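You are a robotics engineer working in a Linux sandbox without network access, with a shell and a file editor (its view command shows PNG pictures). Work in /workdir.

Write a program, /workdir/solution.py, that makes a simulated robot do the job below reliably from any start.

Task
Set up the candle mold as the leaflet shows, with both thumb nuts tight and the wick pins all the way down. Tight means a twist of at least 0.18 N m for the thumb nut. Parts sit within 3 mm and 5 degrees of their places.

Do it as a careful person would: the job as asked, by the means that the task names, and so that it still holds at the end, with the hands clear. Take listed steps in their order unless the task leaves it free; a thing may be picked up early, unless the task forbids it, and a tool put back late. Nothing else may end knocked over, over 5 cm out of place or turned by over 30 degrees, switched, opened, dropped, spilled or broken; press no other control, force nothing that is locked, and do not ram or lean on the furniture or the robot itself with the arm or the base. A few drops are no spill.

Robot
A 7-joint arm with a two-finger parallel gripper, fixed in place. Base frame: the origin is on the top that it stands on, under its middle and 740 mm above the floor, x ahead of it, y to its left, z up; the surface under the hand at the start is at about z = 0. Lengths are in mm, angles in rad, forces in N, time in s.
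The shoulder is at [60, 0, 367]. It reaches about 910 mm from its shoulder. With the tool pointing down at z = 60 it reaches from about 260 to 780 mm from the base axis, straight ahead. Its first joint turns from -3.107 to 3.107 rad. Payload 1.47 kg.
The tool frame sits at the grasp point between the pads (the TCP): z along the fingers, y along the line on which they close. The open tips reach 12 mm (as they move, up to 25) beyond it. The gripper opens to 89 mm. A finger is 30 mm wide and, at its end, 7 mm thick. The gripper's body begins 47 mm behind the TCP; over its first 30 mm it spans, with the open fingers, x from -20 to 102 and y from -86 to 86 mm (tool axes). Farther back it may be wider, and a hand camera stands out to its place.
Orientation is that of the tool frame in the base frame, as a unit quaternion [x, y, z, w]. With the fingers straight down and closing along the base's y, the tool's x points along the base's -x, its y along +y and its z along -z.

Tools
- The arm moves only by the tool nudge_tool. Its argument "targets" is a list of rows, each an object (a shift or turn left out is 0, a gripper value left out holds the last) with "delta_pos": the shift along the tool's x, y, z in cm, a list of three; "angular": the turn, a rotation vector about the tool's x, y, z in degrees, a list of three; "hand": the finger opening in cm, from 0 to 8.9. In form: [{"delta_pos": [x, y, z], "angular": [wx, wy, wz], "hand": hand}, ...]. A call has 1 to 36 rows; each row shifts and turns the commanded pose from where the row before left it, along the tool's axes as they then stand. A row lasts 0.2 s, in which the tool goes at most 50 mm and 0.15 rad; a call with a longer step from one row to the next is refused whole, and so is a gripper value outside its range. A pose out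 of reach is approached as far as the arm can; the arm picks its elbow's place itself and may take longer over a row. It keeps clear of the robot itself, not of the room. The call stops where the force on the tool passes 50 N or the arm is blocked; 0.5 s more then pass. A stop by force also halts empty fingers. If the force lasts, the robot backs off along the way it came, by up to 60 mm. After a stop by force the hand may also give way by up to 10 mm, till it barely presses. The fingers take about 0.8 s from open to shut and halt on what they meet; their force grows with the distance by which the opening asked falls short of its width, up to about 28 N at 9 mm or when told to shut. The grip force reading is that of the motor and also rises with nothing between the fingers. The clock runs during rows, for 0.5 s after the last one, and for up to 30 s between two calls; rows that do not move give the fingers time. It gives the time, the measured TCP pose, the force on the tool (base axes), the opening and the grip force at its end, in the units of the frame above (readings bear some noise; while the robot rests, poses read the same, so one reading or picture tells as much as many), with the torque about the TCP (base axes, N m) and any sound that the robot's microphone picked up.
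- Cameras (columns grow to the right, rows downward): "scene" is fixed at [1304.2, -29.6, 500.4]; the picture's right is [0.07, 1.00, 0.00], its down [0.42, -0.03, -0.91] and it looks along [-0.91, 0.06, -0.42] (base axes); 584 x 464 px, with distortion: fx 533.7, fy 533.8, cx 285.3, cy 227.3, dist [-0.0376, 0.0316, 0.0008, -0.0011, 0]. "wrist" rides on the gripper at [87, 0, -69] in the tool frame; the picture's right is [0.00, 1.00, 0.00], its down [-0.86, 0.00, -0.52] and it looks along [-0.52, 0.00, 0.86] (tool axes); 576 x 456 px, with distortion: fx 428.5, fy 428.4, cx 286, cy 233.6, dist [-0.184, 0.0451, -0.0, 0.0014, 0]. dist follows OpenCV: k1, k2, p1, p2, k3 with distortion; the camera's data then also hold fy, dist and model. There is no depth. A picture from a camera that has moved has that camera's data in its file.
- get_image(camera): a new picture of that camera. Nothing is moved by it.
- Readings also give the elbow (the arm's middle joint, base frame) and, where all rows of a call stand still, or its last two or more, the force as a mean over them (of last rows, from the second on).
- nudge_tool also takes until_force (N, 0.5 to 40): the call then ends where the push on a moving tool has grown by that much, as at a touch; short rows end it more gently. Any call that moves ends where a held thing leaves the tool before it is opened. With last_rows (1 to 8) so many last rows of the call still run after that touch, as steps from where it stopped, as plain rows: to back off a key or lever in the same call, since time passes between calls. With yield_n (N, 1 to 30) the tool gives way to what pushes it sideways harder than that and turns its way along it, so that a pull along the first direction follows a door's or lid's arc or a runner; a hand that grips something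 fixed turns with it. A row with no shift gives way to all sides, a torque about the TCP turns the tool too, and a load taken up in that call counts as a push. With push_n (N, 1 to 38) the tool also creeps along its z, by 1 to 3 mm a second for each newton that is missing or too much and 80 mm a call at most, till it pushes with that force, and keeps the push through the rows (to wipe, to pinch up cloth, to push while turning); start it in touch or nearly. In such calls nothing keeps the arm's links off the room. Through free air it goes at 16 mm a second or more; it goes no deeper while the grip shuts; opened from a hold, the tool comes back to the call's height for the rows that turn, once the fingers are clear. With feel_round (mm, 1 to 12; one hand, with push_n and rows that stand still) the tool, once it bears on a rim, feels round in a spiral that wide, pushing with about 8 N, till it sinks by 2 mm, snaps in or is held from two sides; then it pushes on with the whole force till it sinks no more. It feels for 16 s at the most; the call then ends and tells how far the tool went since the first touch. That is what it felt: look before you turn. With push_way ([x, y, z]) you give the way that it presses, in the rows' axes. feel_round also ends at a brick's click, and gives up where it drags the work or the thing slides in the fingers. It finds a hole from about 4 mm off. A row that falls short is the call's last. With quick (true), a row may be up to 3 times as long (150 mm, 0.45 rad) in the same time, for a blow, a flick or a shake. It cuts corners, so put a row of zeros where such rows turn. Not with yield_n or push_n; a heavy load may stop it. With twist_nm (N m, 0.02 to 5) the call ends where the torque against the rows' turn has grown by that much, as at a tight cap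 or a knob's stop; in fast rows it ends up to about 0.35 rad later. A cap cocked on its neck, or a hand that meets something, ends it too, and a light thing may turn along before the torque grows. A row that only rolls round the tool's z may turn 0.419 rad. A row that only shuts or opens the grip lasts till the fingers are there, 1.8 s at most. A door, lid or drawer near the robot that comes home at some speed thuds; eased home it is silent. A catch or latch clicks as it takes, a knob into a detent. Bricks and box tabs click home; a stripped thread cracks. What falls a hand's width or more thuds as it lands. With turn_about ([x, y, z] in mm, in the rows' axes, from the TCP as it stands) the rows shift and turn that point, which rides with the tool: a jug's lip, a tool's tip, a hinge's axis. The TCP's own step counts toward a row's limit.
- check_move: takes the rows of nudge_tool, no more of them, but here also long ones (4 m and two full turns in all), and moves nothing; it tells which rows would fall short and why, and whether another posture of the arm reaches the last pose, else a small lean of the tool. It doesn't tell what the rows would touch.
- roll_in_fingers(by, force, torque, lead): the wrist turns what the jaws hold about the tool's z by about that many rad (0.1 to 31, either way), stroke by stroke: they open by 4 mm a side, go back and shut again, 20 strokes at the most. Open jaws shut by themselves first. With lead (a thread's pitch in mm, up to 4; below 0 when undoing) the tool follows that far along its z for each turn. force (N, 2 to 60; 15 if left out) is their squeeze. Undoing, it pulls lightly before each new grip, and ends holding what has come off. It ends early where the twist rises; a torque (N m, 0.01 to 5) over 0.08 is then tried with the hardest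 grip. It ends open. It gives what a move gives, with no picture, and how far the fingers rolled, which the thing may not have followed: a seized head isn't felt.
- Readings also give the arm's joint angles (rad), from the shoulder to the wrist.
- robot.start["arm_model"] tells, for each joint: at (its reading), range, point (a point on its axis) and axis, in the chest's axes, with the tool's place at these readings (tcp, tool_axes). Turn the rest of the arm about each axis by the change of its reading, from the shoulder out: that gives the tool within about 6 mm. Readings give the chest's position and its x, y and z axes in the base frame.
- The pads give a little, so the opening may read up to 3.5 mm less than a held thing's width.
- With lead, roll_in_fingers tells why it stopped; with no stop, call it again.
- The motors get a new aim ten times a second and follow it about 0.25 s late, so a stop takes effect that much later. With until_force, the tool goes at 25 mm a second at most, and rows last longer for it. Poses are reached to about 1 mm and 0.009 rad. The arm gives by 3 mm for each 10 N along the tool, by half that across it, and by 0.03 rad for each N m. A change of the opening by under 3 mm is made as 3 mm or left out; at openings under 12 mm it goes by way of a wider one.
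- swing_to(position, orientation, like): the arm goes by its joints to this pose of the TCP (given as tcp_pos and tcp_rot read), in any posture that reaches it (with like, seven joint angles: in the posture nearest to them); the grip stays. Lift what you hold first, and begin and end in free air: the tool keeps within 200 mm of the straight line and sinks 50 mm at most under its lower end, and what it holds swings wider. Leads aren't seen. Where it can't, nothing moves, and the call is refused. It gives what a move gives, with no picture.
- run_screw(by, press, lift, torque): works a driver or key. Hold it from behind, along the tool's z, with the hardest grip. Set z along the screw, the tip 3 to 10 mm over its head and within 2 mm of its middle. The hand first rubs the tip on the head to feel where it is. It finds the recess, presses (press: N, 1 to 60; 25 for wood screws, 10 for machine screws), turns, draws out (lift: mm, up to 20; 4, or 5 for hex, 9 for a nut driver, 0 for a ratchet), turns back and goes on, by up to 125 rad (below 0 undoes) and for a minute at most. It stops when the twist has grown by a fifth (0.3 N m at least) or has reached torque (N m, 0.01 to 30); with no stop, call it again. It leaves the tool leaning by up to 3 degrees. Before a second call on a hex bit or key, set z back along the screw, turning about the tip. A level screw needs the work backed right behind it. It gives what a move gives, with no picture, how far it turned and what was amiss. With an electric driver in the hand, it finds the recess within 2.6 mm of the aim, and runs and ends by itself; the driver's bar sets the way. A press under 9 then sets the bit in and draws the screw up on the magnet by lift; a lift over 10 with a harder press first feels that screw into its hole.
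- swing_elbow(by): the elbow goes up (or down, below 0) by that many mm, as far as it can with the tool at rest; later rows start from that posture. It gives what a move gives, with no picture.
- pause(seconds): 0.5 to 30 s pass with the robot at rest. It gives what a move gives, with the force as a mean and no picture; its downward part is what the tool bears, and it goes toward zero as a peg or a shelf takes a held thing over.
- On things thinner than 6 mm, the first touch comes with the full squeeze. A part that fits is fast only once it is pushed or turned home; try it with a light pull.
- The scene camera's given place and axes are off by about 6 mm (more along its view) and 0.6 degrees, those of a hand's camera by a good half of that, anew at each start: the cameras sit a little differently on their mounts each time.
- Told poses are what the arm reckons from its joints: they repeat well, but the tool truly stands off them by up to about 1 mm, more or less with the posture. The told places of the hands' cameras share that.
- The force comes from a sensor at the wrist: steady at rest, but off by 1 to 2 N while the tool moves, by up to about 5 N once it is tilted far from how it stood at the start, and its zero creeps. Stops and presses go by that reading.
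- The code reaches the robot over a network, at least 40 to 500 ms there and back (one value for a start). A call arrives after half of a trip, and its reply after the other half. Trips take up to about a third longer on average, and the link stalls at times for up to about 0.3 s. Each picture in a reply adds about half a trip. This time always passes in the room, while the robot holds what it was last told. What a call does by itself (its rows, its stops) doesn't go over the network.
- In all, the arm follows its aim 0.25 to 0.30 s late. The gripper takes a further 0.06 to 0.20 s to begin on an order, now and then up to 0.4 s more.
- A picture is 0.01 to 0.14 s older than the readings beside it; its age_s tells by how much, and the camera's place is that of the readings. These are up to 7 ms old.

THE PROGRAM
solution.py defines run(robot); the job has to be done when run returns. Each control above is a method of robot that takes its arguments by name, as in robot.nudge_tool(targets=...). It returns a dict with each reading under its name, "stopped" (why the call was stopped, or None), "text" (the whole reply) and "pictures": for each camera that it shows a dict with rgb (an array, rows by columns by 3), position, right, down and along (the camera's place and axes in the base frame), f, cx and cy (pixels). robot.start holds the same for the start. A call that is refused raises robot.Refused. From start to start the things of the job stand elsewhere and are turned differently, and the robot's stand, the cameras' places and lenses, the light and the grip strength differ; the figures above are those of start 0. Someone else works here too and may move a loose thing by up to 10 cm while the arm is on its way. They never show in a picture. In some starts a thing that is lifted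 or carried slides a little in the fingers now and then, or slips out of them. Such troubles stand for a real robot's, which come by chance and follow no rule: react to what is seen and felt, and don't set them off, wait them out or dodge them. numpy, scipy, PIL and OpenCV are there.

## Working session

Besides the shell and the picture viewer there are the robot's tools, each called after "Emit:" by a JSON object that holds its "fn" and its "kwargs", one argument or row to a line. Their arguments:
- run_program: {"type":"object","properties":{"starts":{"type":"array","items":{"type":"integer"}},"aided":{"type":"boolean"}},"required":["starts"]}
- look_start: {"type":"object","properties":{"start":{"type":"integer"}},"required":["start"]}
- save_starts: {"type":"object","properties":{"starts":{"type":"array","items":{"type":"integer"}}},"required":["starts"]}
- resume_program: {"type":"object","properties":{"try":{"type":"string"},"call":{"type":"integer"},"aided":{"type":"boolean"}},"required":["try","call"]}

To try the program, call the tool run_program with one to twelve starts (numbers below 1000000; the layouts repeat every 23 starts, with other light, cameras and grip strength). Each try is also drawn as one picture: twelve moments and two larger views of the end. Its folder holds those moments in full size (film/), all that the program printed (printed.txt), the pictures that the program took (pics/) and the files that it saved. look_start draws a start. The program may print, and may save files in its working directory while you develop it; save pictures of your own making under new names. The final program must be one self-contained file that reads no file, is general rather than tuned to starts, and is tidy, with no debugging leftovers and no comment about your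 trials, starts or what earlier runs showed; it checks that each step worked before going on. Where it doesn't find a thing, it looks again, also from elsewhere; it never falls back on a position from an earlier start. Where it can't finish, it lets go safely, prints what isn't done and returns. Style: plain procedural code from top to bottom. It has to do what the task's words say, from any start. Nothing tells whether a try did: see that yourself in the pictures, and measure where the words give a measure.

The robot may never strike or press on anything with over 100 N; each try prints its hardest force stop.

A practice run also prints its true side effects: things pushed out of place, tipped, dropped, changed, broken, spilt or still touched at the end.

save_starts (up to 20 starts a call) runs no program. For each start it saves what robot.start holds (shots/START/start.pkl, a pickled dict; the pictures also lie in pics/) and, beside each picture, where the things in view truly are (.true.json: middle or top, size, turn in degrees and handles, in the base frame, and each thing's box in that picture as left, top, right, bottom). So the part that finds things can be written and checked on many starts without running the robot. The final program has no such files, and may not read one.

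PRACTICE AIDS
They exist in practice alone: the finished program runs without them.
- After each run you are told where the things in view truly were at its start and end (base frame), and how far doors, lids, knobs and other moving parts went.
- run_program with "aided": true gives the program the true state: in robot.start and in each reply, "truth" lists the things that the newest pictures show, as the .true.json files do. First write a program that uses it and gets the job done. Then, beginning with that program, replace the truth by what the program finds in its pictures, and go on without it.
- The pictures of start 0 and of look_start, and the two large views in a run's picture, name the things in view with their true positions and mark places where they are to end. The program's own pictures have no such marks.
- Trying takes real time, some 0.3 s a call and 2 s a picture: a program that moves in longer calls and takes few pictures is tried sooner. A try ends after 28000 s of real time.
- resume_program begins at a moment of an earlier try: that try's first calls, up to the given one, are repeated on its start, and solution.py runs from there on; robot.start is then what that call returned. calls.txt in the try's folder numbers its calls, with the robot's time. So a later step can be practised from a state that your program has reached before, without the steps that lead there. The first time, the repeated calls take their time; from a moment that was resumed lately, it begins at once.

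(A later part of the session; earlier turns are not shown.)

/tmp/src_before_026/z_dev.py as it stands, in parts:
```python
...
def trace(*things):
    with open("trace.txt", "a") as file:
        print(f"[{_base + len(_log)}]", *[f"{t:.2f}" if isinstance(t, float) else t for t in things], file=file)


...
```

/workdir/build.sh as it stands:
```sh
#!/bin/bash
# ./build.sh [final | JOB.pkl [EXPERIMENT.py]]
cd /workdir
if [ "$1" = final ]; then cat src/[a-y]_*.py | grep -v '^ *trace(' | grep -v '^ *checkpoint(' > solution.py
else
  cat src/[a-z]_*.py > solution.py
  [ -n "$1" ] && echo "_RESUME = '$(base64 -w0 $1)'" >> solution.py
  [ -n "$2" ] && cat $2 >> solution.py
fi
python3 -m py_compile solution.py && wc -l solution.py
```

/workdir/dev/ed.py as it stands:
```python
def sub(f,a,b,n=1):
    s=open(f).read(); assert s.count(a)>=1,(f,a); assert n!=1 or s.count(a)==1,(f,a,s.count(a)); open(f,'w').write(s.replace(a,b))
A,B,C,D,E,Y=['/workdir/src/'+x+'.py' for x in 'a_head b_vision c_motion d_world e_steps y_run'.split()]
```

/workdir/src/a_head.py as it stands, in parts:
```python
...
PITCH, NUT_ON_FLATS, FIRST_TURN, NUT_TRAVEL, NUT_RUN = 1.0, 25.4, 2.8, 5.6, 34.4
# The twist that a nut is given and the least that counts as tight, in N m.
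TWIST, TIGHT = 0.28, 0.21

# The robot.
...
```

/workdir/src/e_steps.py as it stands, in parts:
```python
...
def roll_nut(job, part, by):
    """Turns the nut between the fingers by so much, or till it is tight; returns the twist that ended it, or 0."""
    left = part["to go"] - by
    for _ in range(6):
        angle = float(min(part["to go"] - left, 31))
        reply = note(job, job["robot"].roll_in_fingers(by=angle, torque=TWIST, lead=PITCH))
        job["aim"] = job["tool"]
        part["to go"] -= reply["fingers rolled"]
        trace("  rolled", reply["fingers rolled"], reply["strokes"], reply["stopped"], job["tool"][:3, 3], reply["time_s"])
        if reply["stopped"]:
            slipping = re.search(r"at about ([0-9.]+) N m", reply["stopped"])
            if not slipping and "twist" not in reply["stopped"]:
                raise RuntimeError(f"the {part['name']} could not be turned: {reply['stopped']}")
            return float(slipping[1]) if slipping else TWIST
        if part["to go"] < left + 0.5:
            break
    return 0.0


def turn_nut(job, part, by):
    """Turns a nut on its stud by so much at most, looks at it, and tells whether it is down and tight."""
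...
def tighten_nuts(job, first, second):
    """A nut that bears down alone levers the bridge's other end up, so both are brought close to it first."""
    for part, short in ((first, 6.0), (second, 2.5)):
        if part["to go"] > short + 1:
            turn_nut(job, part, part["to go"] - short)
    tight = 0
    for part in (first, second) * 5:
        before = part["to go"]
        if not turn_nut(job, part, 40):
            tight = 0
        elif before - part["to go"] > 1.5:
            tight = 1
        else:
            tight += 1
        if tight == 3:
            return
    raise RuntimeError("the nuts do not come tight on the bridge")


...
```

```bash
cd /workdir; for f in runs/018* runs/020* runs/022* runs/023* runs/026*; do [ -f $f/trace.txt ] && echo $f $(grep "rolled" $f/trace.txt | awk '{printf "%s/%s%s ", $3,$4, ($5=="None"?"":($5=="the"&&$6=="twist"?"T":"?"))}'); done
```

```text
runs/018_start0 12.57/6 19.02/7 15.71/6 1.87/3T -4.50/2 18.15/7 4.94/4T 2.62/3T 0.37/2T
runs/018_start1 12.57/5 18.50/7 15.71/6 2.46/5T -4.50/2 19.02/8 4.14/4T 2.46/3T 3.39/5T 0.37/2T
runs/018_start10 11.69/8 0.87/1 19.20/7 12.72/7T -4.50/3 11.69/8 12.13/7T 7.12/7T 0.17/2T
runs/018_start11 12.57/6 19.02/7 15.71/6 1.76/3T -4.50/2 8.95/6T 5.38/4T 0.37/2T
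runs/018_start12 12.57/5 18.50/7 15.71/6 2.32/3T -4.50/2 8.78/5T 4.45/4T 6.79/5? 0.00/2T -0.17/2T 5.48/4T 0.37/2T 0.02/2T
runs/018_start17 12.57/6 19.02/7 15.71/6 1.97/4T -4.50/2 18.33/7 4.73/4T 2.50/3T 0.37/2T
runs/018_start18
runs/018_start19 12.57/6 18.85/7 15.88/6 1.81/3T -4.50/3 8.39/5T 4.26/4T 9.46/10T 2.04/4T 2.81/4T 0.37/2T
runs/018_start4 12.57/5 18.50/7 15.71/6 2.32/3T -4.50/2 8.78/5T 4.47/4T 10.18/10T 0.37/2T
runs/018_start6 12.57/6 19.02/7 15.71/6 1.48/3T -4.50/2 18.33/7 4.73/4T 2.11/3? 0.00/2T -0.17/2T 0.37/2T 0.77/2T 0.37/2T
runs/018_start7 12.57/6 18.85/7 15.71/6 1.90/3T -4.50/2 8.43/5T 4.15/4T 9.48/8? 0.02/2T -2.37/3T 1.24/2T 0.17/2T 2.83/4T 0.17/2T
runs/018_start9
runs/020_start11 18.33/7 10.07/5 19.02/7 12.88/6 7.38/5T 3.37/4T 0.37/2T 0.94/2T
runs/020_start15 18.85/7 9.55/5 18.85/7 13.05/6 7.42/5T 3.18/4T 6.34/12T 0.75/2T 0.65/2T
runs/020_start21 18.33/7 10.07/5 19.02/7 12.88/6 7.35/5T 2.37/3T 0.37/2T 0.35/2T
runs/020_start22 18.33/7 10.07/5 19.02/7 12.88/6 7.49/5T 3.35/4T 0.77/2T 0.94/2T
runs/020_start24 19.02/7 9.37/4 18.50/7 13.40/6 7.61/5T 3.96/4T 0.75/2T 0.02/2T
runs/020_start27 18.85/7 9.55/5 18.50/7 13.40/6 7.43/5T 3.37/4T 3.73/5T 0.77/2T 0.38/2T
runs/020_start29 18.33/7 10.07/5 19.02/7 12.88/6 7.78/5T 4.29/4T 0.65/2T 0.17/2T
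runs/020_start30 18.50/7 9.90/5 18.85/7 13.05/6 7.50/5T 3.18/4T 2.34/3T 0.35/2T 0.75/2T
runs/020_start33 15.71/6 12.69/6 19.20/7 12.71/6 8.73/8T 3.93/4T 0.16/2T 0.17/2T
runs/020_start36 18.50/7 9.90/5 19.02/7 12.88/6 7.54/5T 3.37/4T 0.51/2T 0.37/2T
runs/020_start41
runs/020_start9 18.33/7 10.07/5 19.02/7 12.88/6 7.37/5T 3.37/4T 0.75/2T 0.94/2T
runs/023_start100 18.85/7 9.55/5 18.85/7 13.05/6 7.52/5T 3.18/4T 0.77/2T 0.37/2T
runs/023_start103 18.33/7 10.07/5 19.02/7 12.88/6 7.80/5T 3.73/4T 0.63/2T 0.79/2T
runs/026_start104 18.85/7 9.55/5 18.50/7 13.40/6 7.42/5T 3.96/4T 0.37/2T 0.93/2T
runs/026_start105 18.33/7 10.07/5 19.02/7 12.88/6 7.54/5T 3.37/4T 0.77/2T 0.38/2T
runs/026_start106 18.50/7 9.90/5 19.02/7 12.88/6 7.35/5T 3.35/4T 0.65/2T 6.51/7T 0.65/2T 9.60/9 7.23/11 0.37/2T 2.46/5T 0.02/2T 2.32/3T 10.47/6T 6.21/6T 0.02/2T 0.65/2T
runs/026_start107 18.85/7 9.55/5 18.85/7 13.05/6 8.78/5T 3.18/4T 4.03/5T 0.77/2T 0.02/2T
runs/026_start108 18.85/7 9.55/5 18.85/7 13.05/6 7.43/5T 3.84/4T 0.37/2T 0.37/2T
runs/026_start109 18.33/7 10.07/5 19.02/7 12.88/6 7.38/5T 3.37/4T 0.66/2T 0.77/2T
runs/026_start110 18.68/7 9.72/5 19.20/7 12.71/6 7.71/5T 3.54/4T 0.65/2T 0.02/2T
runs/026_start111 19.02/7 9.37/4 18.85/7 13.05/6 7.56/5T 3.19/4T 0.65/2T 0.77/2T
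runs/026_start112 18.85/7 9.55/5 18.50/7 13.40/6 7.45/5T 3.54/4T 0.37/2T 0.02/2T
runs/026_start113 18.33/7 10.07/5 19.02/7 12.88/6 7.38/5T 3.37/4T 0.65/2T 0.02/2T
runs/026_start114 18.33/7 10.07/5 19.02/7 12.88/6 7.38/5T 3.39/4T 1.83/3T 0.02/2T 0.66/2T
runs/026_start117 18.33/7 10.07/5 19.02/7 12.88/6 7.38/5T 3.37/4T 0.77/2T 0.79/2T
```

```bash
cd /workdir; grep -h "nut turned" runs/02[0-6]*/trace.txt | cut -c1-100 | awk '{$1="";$2="";$3="";print}' | sort | head -120; grep -n -B8 -A6 "row 11: the force" runs/023_start100/trace.txt | cut -c1-200
```

```text
   [ 0.09 -0.02 5.35] [-1.1, -0.9, 3.1] None
   [ 0.15 -0.38 5.53] [-0.3, -0.3, 2.4] None
   [ 0.17 -0.15 5.66] [-1.9, -3.0, 5.1] None
   [ 0.26 -0.03 5.24] [-2.4, -1.0, 3.7] None
   [ 0.32 -0.89 5.56] [0.9, -0.5, 4.9] None
   [ 0.49 -0.86 5.87] [0.3, 2.5, 2.8] None
   [ 0.5 -0.47 5.5 ] [-3.2, 2.4, 4.2] None
   [ 0.51 -0.57 5.51] [-0.1, -0.8, 2.7] None
   [ 0.64 -0.14 5.68] [-2.3, 1.1, 2.9] None
   [ 1.3 -0.47 5.75] [1.2, 1.3, 3.2] None
   [ 1.46 -0.02 5.89] [-3.2, -1.2, 3.5] None
   [ 1.53 -0.51 5.42] [-2.5, 1.4, 3.2] None
   [ 1.58 -0.92 5.47] [-3.5, 2.8, 3.9] None
   [ 1.85 -0.29 5.3 ] [-2.2, -0.2, 2.8] None
   [ 1.89 -0.92 6.25] [-3.1, 5.5, 5.7] None
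   [ 2.33 -0.1 7.71] [0.3, -1.0, 3.3] None
   [ 2.47 -0.75 6.63] [-5.2, 1.5, 5.2] None
   [-0.02 1.98 5.84] [-3.3, 1.1, 2.3] None
   [-0.13 1.03 7.61] [0.6, 1.7, -0.4] stopped in row 4: the force on the tool pass
   [-0.15 1.75 5.71] [-5.0, -1.6, 4.1] None
   [-0.19 0.35 5.86] [-2.9, -3.5, 4.2] None
   [-0.22 -0.18 5.1 ] [1.4, -1.9, 2.6] None
   [-0.25 -1.19 4.62] [-0.3, -0.7, 3.3] None
   [-0.25 1.18 5.68] [-3.3, -1.3, 1.9] None
   [-0.27 1.19 5.45] [-1.3, -5.2, 3.9] None
   [-0.34 0.15 5.49] [-2.6, -1.4, 4.9] None
   [-0.38 1. 5.59] [-3.4, -0.4, 2.1] None
   [-0.41 -1.19 5.61] [1.1, 1.7, 2.7] None
   [-0.42 -0.24 5.64] [-1.2, -1.3, 3.5] None
   [-0.47 0.03 5.39] [-3.2, -2.3, 2.9] None
   [-0.5 1.52 5.55] [-1.6, -4.5, 3.3] None
   [-0.59 1.22 5.77] [-3.6, -3.1, 2.5] None
   [-0.71 0.88 5.85] [-2.2, -3.7, 3.9] None
   [-0.78 -0.3 5.04] [0.1, -1.8, 4.0] None
   [-0.79 1.18 5.56] [-7.3, 3.3, 4.4] None
   [-0.87 0.95 6. ] [-1.0, -5.4, 4.2] None
   [-0.9 -0.52 5.86] [0.0, -1.0, 3.9] None
   [-0.95 0.94 5.69] [-2.0, -3.6, 4.1] None
   [-1.13 -1.88 5.49] [2.1, -0.2, 4.6] None
   [-1.14 1.69 7.91] [2.8, -1.2, 1.9] stopped in row 11: the force on the tool pas
   [-1.18 0.17 5.62] [-3.1, -3.8, 4.5] None
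   [-1.32 -0.72 5.52] [0.3, -1.8, 5.4] None
   [-1.4 -0.57 5.45] [-2.8, -0.8, 2.9] None
   [-1.5 0.4 5.5] [3.1, -5.4, 0.8] None
   [-1.52 1.05 5.65] [-5.0, -1.7, 3.8] None
   [-1.54 -0.74 5.36] [-2.8, -0.2, 3.5] None
   [0.11 0.43 5.19] [-0.7, -3.1, 2.9] None
   [0.2 0.76 5. ] [-3.6, -1.1, 3.4] None
   [0.27 0.38 5.35] [-0.1, -1.7, 3.5] None
   [0.33 0.53 5.48] [-1.8, -3.0, 4.4] None
   [0.35 0.08 5.48] [-2.4, -3.6, 4.6] None
   [0.38 0.81 5.34] [-4.2, -1.7, 4.8] None
   [0.41 0.68 5.76] [-2.6, -3.0, 3.2] None
   [0.52 0.15 5.55] [-2.6, 0.4, 3.2] None
   [0.66 2.07 5.44] [-2.8, 3.6, 2.2] None
   [0.68 1.15 5.48] [-4.8, 2.1, 2.8] None
   [0.75 0.44 6.5 ] [0.0, 0.0, 1.4] stopped in row 15: the arm was blocked (arm near
   [0.76 2.18 5.63] [-4.8, 3.3, 2.8] None
   [0.77 0.05 6.32] [-2.7, -4.4, 4.4] None
   [0.84 0.11 5.43] [-1.4, -1.9, 3.8] None
   [0.85 1.24 5.4 ] [-5.1, -1.0, 4.0] None
   [1.05 0.15 6.18] [-2.2, -1.8, 2.3] None
   [1.05 0.64 5.57] [-1.2, -2.2, 2.6] None
   [1.06 1.29 4.93] [-3.5, -2.5, 3.8] None
   [1.14 0.52 5.4 ] [-2.4, 1.1, 1.4] None
   [1.18 0.49 5.5 ] [-0.6, 2.6, 3.7] None
   [1.2 0.71 5.53] [-0.7, 3.3, 0.6] None
   [1.2 0.74 6.28] [-3.7, -0.8, 2.9] None
   [1.2 1.08 5.89] [-3.4, -1.5, 4.4] None
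   [1.22 0.24 5.7 ] [-1.6, -0.3, 3.9] None
   [1.26 1.56 5.25] [-5.0, -1.7, 5.3] None
   [1.29 1.05 5.69] [-2.7, 2.0, 1.4] None
   [1.33 0.72 5.42] [-4.5, -0.2, 5.7] None
   [1.46 1.16 5.69] [-4.0, -1.1, 3.4] None
   [1.48 0.18 6.24] [-2.9, 5.0, 3.5] None
   [1.59 0.86 6.03] [-5.1, -0.5, 3.9] None
   [2.09 0.29 5.52] [-2.0, 1.6, 2.6] None
   [2.1 0.42 5.6 ] [-2.2, 2.9, 2.5] None
117-[319]   nut at [-0.85 -0.54] 5.63 0.99
118-[319] == 6 t 517.50
119-[319]   plan second nut 1.10 tilt -0.00 0.00 at [ 0.    0.   12.32] rolls 0.51 0.07
120-[322]   check every row is in reach
121-[323]   seen [ 0.44 -0.45  0.  ] [ 0.  0. -0.]
122-[327]   regrip 26.50 -0.22
123-[331]   gripped 24.80 moved [-0.36  1.09  0.1 ] fit 0.85
124-[336]   in hand 0.93
125:[338]   nut turned [-1.14  1.69  7.91] [2.8, -1.2, 1.9] stopped in row 11: the force on the tool passed its limit at 50 N (the readings are from after the stop); the commanded pose is now the meas
126-[339]   nut pulled False 21.71 [0.3, -0.6, -0.3]
127-[342]   in hand 0.15
128-[342]   slid? [ 0.4  -1.56 -1.71] [-0.88 -6.39  0.04] 0.83
129-[344]   nut turned [ 2.33 -0.1   7.71] [0.3, -1.0, 3.3] None
130-[345]   nut pulled False 20.21 [0.0, -0.4, -0.5]
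131-[348]   in hand 0.83
```

```bash
cd /workdir; ls runs/026_start106/*.pkl; sed -n '168,172p' runs/026_start106/calls.txt; cat > exp/e5.py <<'EOF'


def _experiment(job, name):
    global TWIST
    first, second = job["parts"][4:6]

    def truth(label):
        reply = job["robot"].get_image(camera="scene")
        trace("## ", label, [(t["centre"], t["yaw"]) for t in reply.get("truth", []) if "nut" in t["name"]])

    for part, short in ((first, 6.0), (second, 2.5)):
        turn_nut(job, part, part["to go"] - short)
    truth("near")
    for twist in (0.28, 0.28, 0.28, 0.28, 0.23, 0.23, 0.23, 0.23):
        TWIST = twist
        for part in (first, second):
            turn_nut(job, part, 10)
            truth(f"{twist} {part['name']}")
EOF
./build.sh runs/026_start106/job_168.pkl exp/e5.py
```

```text
runs/026_start106/cal.pkl
runs/026_start106/job_125.pkl
runs/026_start106/job_147.pkl
runs/026_start106/job_168.pkl
runs/026_start106/job_29.pkl
runs/026_start106/job_293.pkl
runs/026_start106/job_348.pkl
runs/026_start106/job_402.pkl
runs/026_start106/job_428.pkl
runs/026_start106/job_52.pkl
runs/026_start106/job_74.pkl
runs/026_start106/job_96.pkl
runs/026_start106/job_99.pkl
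runs/026_start106/log.pkl
168 293.7 s get_image
169 295.0 s nudge_tool
170 297.3 s swing_to
171 299.2 s nudge_tool
172 301.1 s nudge_tool
1758 solution.py
```

Emit:
{"fn": "resume_program", "kwargs": {
  "try": "026_start106",
  "call": 168,
  "aided": true
}}

```text
start 106: the program ran to its end; ended at 1060 s after 163 calls; force stops 0; side effects: none; picture: runs/027_start106/film.png
truly, at the start (base frame, mm): round mold tube middle [309.0, 141.0, 33.0], turned 4.0 degrees; square mold tube middle [376.0, -101.0, 33.0], turned -51.0 degrees; hexagonal mold tube middle [548.0, 15.0, 33.0], turned 118.0 degrees; wick bridge middle [473.0, -314.0, 7.0], turned 127.0 degrees; wick pin middle [658.0, -186.0, 59.0], turned -45.0 degrees; wick pin middle [695.0, -223.0, 59.0], turned -45.0 degrees; wick pin middle [733.0, -260.0, 59.0], turned -45.0 degrees; thumb nut middle [613.0, -55.0, 8.0], turned -121.0 degrees; thumb nut middle [721.0, -67.0, 8.0], turned -91.0 degrees
truly, at the end (base frame, mm): round mold tube middle [404.0, 11.0, 49.0], turned -26.0 degrees; square mold tube middle [455.0, -40.0, 49.0], turned -45.0 degrees; hexagonal mold tube middle [506.0, -91.0, 49.0], turned 135.0 degrees; wick bridge middle [455.0, -41.0, 89.0], turned 135.0 degrees; wick pin middle [658.0, -186.0, 59.0], turned -45.0 degrees; wick pin middle [695.0, -223.0, 59.0], turned -45.0 degrees; wick pin middle [733.0, -260.0, 59.0], turned -45.0 degrees; thumb nut middle [366.0, 48.0, 103.0], turned -86.0 degrees; thumb nut middle [543.0, -129.0, 103.0], turned 7.0 degrees; leaflet middle [594.0, 183.0, 133.0], turned -46.0 degrees
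truly, parts that move: kitchen scale tare button slides from 0 (shut) to 2 (open) mm: -0 at the start, -0 to -0 on the way, -0 at the end
cpu 1 calls 163 pictures 35
```

```bash
cd /workdir; grep "rolled\|##" runs/027_start106/trace.txt | cut -c1-200
```

```text
[173]   rolled 18.50 7 None [365.6  48.  126.6] 363.80
[174]   rolled 9.90 5 None [365.3  48.4 125.6] 412.50
[182]   rolled 19.02 7 None [ 542.6 -128.6  127.8] 485.50
[183]   rolled 12.88 6 None [ 543.2 -129.1  125.7] 544.30
[187] ##  near [([366.0, 48.0, 104.0], -21.0), ([543.0, -129.0, 104.0], -156.0)]
[192]   rolled 7.37 5 the twist at the wrist rose to the torque asked for [365.8  47.9 124.4] 591.50
[196] ##  0.28 first nut [([366.0, 48.0, 103.0], -86.0), ([543.0, -129.0, 104.0], -156.0)]
[201]   rolled 3.37 4 the twist at the wrist rose to the torque asked for [ 542.5 -128.7  124.7] 627.50
[205] ##  0.28 second nut [([366.0, 48.0, 103.0], -86.0), ([543.0, -129.0, 103.0], 16.0)]
[210]   rolled 0.65 2 the twist at the wrist rose to the torque asked for [364.6  47.7 124. ] 651.80
[214] ##  0.28 first nut [([366.0, 48.0, 103.0], -86.0), ([543.0, -129.0, 103.0], 16.0)]
[219]   rolled 0.82 2 the twist at the wrist rose to the torque asked for [ 544.2 -128.4  123.9] 677.00
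[223] ##  0.28 second nut [([366.0, 48.0, 103.0], -86.0), ([543.0, -129.0, 103.0], 15.0)]
[228]   rolled 2.32 3 the twist at the wrist rose to the torque asked for [365.3  48.4 124.1] 703.80
[232] ##  0.28 first nut [([366.0, 48.0, 103.0], -86.0), ([543.0, -129.0, 103.0], 15.0)]
[237]   rolled 10.00 5 None [ 542.6 -128.6  124.5] 757.70
[241] ##  0.28 second nut [([366.0, 48.0, 103.0], -86.0), ([543.0, -129.0, 103.0], 12.0)]
[246]   rolled 0.65 2 the twist at the wrist rose to the torque asked for [364.9  47.8 123.8] 782.00
[250] ##  0.28 first nut [([366.0, 48.0, 103.0], -86.0), ([543.0, -129.0, 103.0], 12.0)]
[255]   rolled 10.00 5 None [ 542.5 -128.8  124.2] 835.70
[259] ##  0.28 second nut [([366.0, 48.0, 103.0], -86.0), ([543.0, -129.0, 103.0], 10.0)]
[264]   rolled 0.37 2 the twist at the wrist rose to the torque asked for [364.4  48.4 123.6] 858.70
[268] ##  0.23 first nut [([366.0, 48.0, 103.0], -86.0), ([543.0, -129.0, 103.0], 10.0)]
[273]   rolled 0.02 2 the twist at the wrist rose to the torque asked for [ 542.5 -128.3  123.7] 882.30
[277] ##  0.23 second nut [([366.0, 48.0, 103.0], -86.0), ([543.0, -129.0, 103.0], 9.0)]
[282]   rolled 0.65 2 the twist at the wrist rose to the torque asked for [364.   47.2 123.6] 905.80
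[286] ##  0.23 first nut [([366.0, 48.0, 103.0], -86.0), ([543.0, -129.0, 103.0], 9.0)]
[291]   rolled 0.00 2 the twist at the wrist rose to the torque asked for [ 542.6 -128.3  123.7] 929.30
[295] ##  0.23 second nut [([366.0, 48.0, 103.0], -86.0), ([543.0, -129.0, 103.0], 9.0)]
[300]   rolled 1.81 3 the twist at the wrist rose to the torque asked for [365.5  48.  122.3] 956.30
[304] ##  0.23 first nut [([366.0, 48.0, 103.0], -86.0), ([543.0, -129.0, 103.0], 9.0)]
[309]   rolled 10.00 5 None [ 542.8 -128.9  123.7] 1009.90
[313] ##  0.23 second nut [([366.0, 48.0, 103.0], -86.0), ([543.0, -129.0, 103.0], 7.0)]
[318]   rolled 0.63 2 the twist at the wrist rose to the torque asked for [364.8  47.5 124. ] 1033.80
[322] ##  0.23 first nut [([366.0, 48.0, 103.0], -86.0), ([543.0, -129.0, 103.0], 7.0)]
[327]   rolled 0.02 2 the twist at the wrist rose to the torque asked for [ 541.9 -128.2  124. ] 1055.90
[331] ##  0.23 second nut [([366.0, 48.0, 103.0], -86.0), ([543.0, -129.0, 103.0], 7.0)]
```

```bash
cd /workdir; python3 - <<'EOF'
exec(open('dev/ed.py').read())
sub(E,'roll_in_fingers(by=angle, torque=TWIST, lead=PITCH)','roll_in_fingers(by=angle, force=SQUEEZE, torque=TWIST, lead=PITCH)')
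sub(A,'''# The twist that a nut is given and the least that counts as tight, in N m.
TWIST, TIGHT = 0.28, 0.21
''','''# The twist that a nut is given and the least that counts as tight, in N m, and the squeeze on it in N.
TWIST, TIGHT, SQUEEZE = 0.28, 0.21, 40.0
''')
s=open('exp/e5.py').read().replace('(0.28, 0.28, 0.28, 0.28, 0.23, 0.23, 0.23, 0.23)','(0.28,) * 7')
open('exp/e5.py','w').write(s)
EOF
./build.sh runs/026_start106/job_168.pkl exp/e5.py
```

```text
1758 solution.py
```

Emit:
{"fn": "resume_program", "kwargs": {
  "try": "026_start106",
  "call": 168,
  "aided": true
}}

```text
start 106: the program ran to its end; ended at 1212 s after 145 calls; force stops 0; side effects: none; picture: runs/028_start106/film.png
truly, at the start (base frame, mm): round mold tube middle [309.0, 141.0, 33.0], turned 4.0 degrees; square mold tube middle [376.0, -101.0, 33.0], turned -51.0 degrees; hexagonal mold tube middle [548.0, 15.0, 33.0], turned 118.0 degrees; wick bridge middle [473.0, -314.0, 7.0], turned 127.0 degrees; wick pin middle [658.0, -186.0, 59.0], turned -45.0 degrees; wick pin middle [695.0, -223.0, 59.0], turned -45.0 degrees; wick pin middle [733.0, -260.0, 59.0], turned -45.0 degrees; thumb nut middle [613.0, -55.0, 8.0], turned -121.0 degrees; thumb nut middle [721.0, -67.0, 8.0], turned -91.0 degrees
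truly, at the end (base frame, mm): round mold tube middle [404.0, 11.0, 49.0], turned -26.0 degrees; square mold tube middle [455.0, -40.0, 49.0], turned -45.0 degrees; hexagonal mold tube middle [506.0, -91.0, 49.0], turned 135.0 degrees; wick bridge middle [455.0, -41.0, 89.0], turned 135.0 degrees; wick pin middle [658.0, -186.0, 59.0], turned -45.0 degrees; wick pin middle [695.0, -223.0, 59.0], turned -45.0 degrees; wick pin middle [733.0, -260.0, 59.0], turned -45.0 degrees; thumb nut middle [366.0, 48.0, 103.0], turned -86.0 degrees; thumb nut middle [543.0, -129.0, 103.0], turned 6.0 degrees; leaflet middle [594.0, 183.0, 133.0], turned -46.0 degrees
cpu 1 calls 145 pictures 31
```

```bash
cd /workdir; grep "rolled\|##\|!!" runs/028_start106/trace.txt | cut -c1-200
```

```text
[173]   rolled 18.50 7 None [365.6  48.  127.6] 366.80
[174]   rolled 9.90 5 None [365.8  48.1 126.2] 417.80
[182]   rolled 19.02 7 None [ 542.4 -128.6  127.3] 495.00
[183]   rolled 12.88 6 None [ 542.1 -128.   125.3] 556.80
[187] ##  near [([366.0, 48.0, 104.0], -21.0), ([543.0, -129.0, 104.0], -156.0)]
[192]   rolled 7.37 5 the twist at the wrist rose to the torque asked for [365.8  48.1 124.6] 605.60
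[196] ##  0.28 first nut [([366.0, 48.0, 103.0], -86.0), ([543.0, -129.0, 104.0], -156.0)]
[201]   rolled 3.37 4 the twist at the wrist rose to the torque asked for [ 542.5 -128.8  124.5] 642.80
[205] ##  0.28 second nut [([366.0, 48.0, 103.0], -86.0), ([543.0, -129.0, 103.0], 19.0)]
[210]   rolled 6.21 6 the twist at the wrist rose to the torque asked for [365.8  48.6 123.5] 702.40
[214] ##  0.28 first nut [([366.0, 48.0, 103.0], -86.0), ([543.0, -129.0, 103.0], 19.0)]
[219]   rolled 0.65 2 the twist at the wrist rose to the torque asked for [ 542.4 -128.5  124.1] 728.40
[223] ##  0.28 second nut [([366.0, 48.0, 103.0], -86.0), ([543.0, -129.0, 103.0], 16.0)]
[228]   rolled 0.65 2 the twist at the wrist rose to the torque asked for [363.9  47.7 124.1] 753.70
[232] ##  0.28 first nut [([366.0, 48.0, 103.0], -86.0), ([543.0, -129.0, 103.0], 16.0)]
[237]   rolled 8.85 5 the twist at the wrist rose to the torque asked for [ 542.4 -128.5  124.6] 810.30
[241] ##  0.28 second nut [([366.0, 48.0, 103.0], -86.0), ([543.0, -129.0, 103.0], 13.0)]
[246]   rolled 8.17 8 the twist at the wrist rose to the torque asked for [365.7  48.  121.3] 885.10
[250] ##  0.28 first nut [([366.0, 48.0, 103.0], -86.0), ([543.0, -129.0, 103.0], 13.0)]
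[255]   rolled 10.00 7 None [ 542.  -127.6  126.2] 953.50
[259] ##  0.28 second nut [([366.0, 48.0, 103.0], -86.0), ([543.0, -129.0, 103.0], 10.0)]
[264]   rolled 2.32 3 the twist at the wrist rose to the torque asked for [365.3  48.5 123.9] 984.10
[268] ##  0.28 first nut [([366.0, 48.0, 103.0], -86.0), ([543.0, -129.0, 103.0], 10.0)]
[273]   rolled 10.00 7 None [ 540.9 -126.4  124.9] 1050.00
[277] ##  0.28 second nut [([366.0, 48.0, 103.0], -86.0), ([543.0, -129.0, 103.0], 9.0)]
[282]   rolled 4.50 5 the twist at the wrist rose to the torque asked for [365.8  48.1 123.4] 1101.80
[286] ##  0.28 first nut [([366.0, 48.0, 103.0], -86.0), ([543.0, -129.0, 103.0], 9.0)]
[291]   rolled 10.00 5 None [ 542.1 -127.9  124.4] 1157.50
[295] ##  0.28 second nut [([366.0, 48.0, 103.0], -86.0), ([543.0, -129.0, 103.0], 6.0)]
[300]   rolled 2.32 3 the twist at the wrist rose to the torque asked for [365.5  48.2 124. ] 1185.20
[304] ##  0.28 first nut [([366.0, 48.0, 103.0], -86.0), ([543.0, -129.0, 103.0], 6.0)]
[309]   rolled 0.02 2 the twist at the wrist rose to the torque asked for [ 542.2 -128.2  124.7] 1208.70
[313] ##  0.28 second nut [([366.0, 48.0, 103.0], -86.0), ([543.0, -129.0, 103.0], 6.0)]
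```

```bash
cd /workdir; python3 - <<'EOF'
exec(open('dev/ed.py').read())
sub(E,'roll_in_fingers(by=angle, force=SQUEEZE, torque=TWIST, lead=PITCH)','roll_in_fingers(by=angle, torque=TWIST, lead=PITCH)')
sub(A,'''# The twist that a nut is given and the least that counts as tight, in N m, and the squeeze on it in N.
TWIST, TIGHT, SQUEEZE = 0.28, 0.21, 40.0
''','''# The twist that a nut is given and the least that counts as tight, in N m.
TWIST, TIGHT = 0.28, 0.21
''')
sub(E,'''    """A nut that bears down alone levers the bridge's other end up, so both are brought close to it first."""
''','''    """Tightens the nuts by turns, till each has held the twist again after the other one was turned.

    A nut that bears down alone levers the bridge's other end up, so both are brought close to it first.
    The pads can slip round a tight nut, so only in the first rounds does their turning count as the nut's.
    """
''')
sub(E,'''    for part in (first, second) * 5:
''','''    for count, part in enumerate((first, second) * 5):
''')
sub(E,'''        elif before - part["to go"] > 1.5:
''','''        elif count < 4 and before - part["to go"] > 1.5:
''')
EOF
sed -n '/^def roll_nut/,/^# ---.*wick pins/p' src/e_steps.py; ./build.sh; grep -c "_experiment\|_RESUME = '" solution.py
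```

```text
def roll_nut(job, part, by):
    """Turns the nut between the fingers by so much, or till it is tight; returns the twist that ended it, or 0."""
    left = part["to go"] - by
    for _ in range(6):
        angle = float(min(part["to go"] - left, 31))
        reply = note(job, job["robot"].roll_in_fingers(by=angle, torque=TWIST, lead=PITCH))
        job["aim"] = job["tool"]
        part["to go"] -= reply["fingers rolled"]
        trace("  rolled", reply["fingers rolled"], reply["strokes"], reply["stopped"], job["tool"][:3, 3], reply["time_s"])
        if reply["stopped"]:
            slipping = re.search(r"at about ([0-9.]+) N m", reply["stopped"])
            if not slipping and "twist" not in reply["stopped"]:
                raise RuntimeError(f"the {part['name']} could not be turned: {reply['stopped']}")
            return float(slipping[1]) if slipping else TWIST
        if part["to go"] < left + 0.5:
            break
    return 0.0


def turn_nut(job, part, by):
    """Turns a nut on its stud by so much at most, looks at it, and tells whether it is down and tight."""
    pose, before = part["pose"], part["to go"]
    grasp = hand_pose(pose[:3, 3] + (0, 0, 13.5), bearing(pose[:3, 3]))
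    travel(job, raised(grasp, 22), opening=NUT_OPENING)
    if feel_way(job, -22, 5):
        raise RuntimeError(f"the hand met something on its way to the {part['name']}")
    twist = roll_nut(job, part, by)
    set_opening(job, NUT_OPENING)
    move(job, [raised(job["aim"], 22)], 8, rest=3)
    expected = no_lower(raised(pose, (part["to go"] - before) * PITCH / (2 * np.pi)), BRIDGE_TOP + HEIGHT["nut"])
    if not nut_on_stud(part, expected, photograph(job)):
        part["pose"] = expected
        raise RuntimeError(f"the {part['name']} does not sit on its stud")
    return twist > TIGHT and part["pose"][2, 3] < BRIDGE_TOP + HEIGHT["nut"] + 1.8


def tighten_nuts(job, first, second):
    """Tightens the nuts by turns, till each has held the twist again after the other one was turned.

    A nut that bears down alone levers the bridge's other end up, so both are brought close to it first.
    The pads can slip round a tight nut, so only in the first rounds does their turning count as the nut's.
    """
    for part, short in ((first, 6.0), (second, 2.5)):
        if part["to go"] > short + 1:
            turn_nut(job, part, part["to go"] - short)
    tight = 0
    for count, part in enumerate((first, second) * 5):
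        before = part["to go"]
        if not turn_nut(job, part, 40):
            tight = 0
        elif count < 4 and before - part["to go"] > 1.5:
            tight = 1
        else:
            tight += 1
        if tight == 3:
            return
    raise RuntimeError("the nuts do not come tight on the bridge")


# ---------------------------------------------------------------- wick pins
1743 solution.py
1
```

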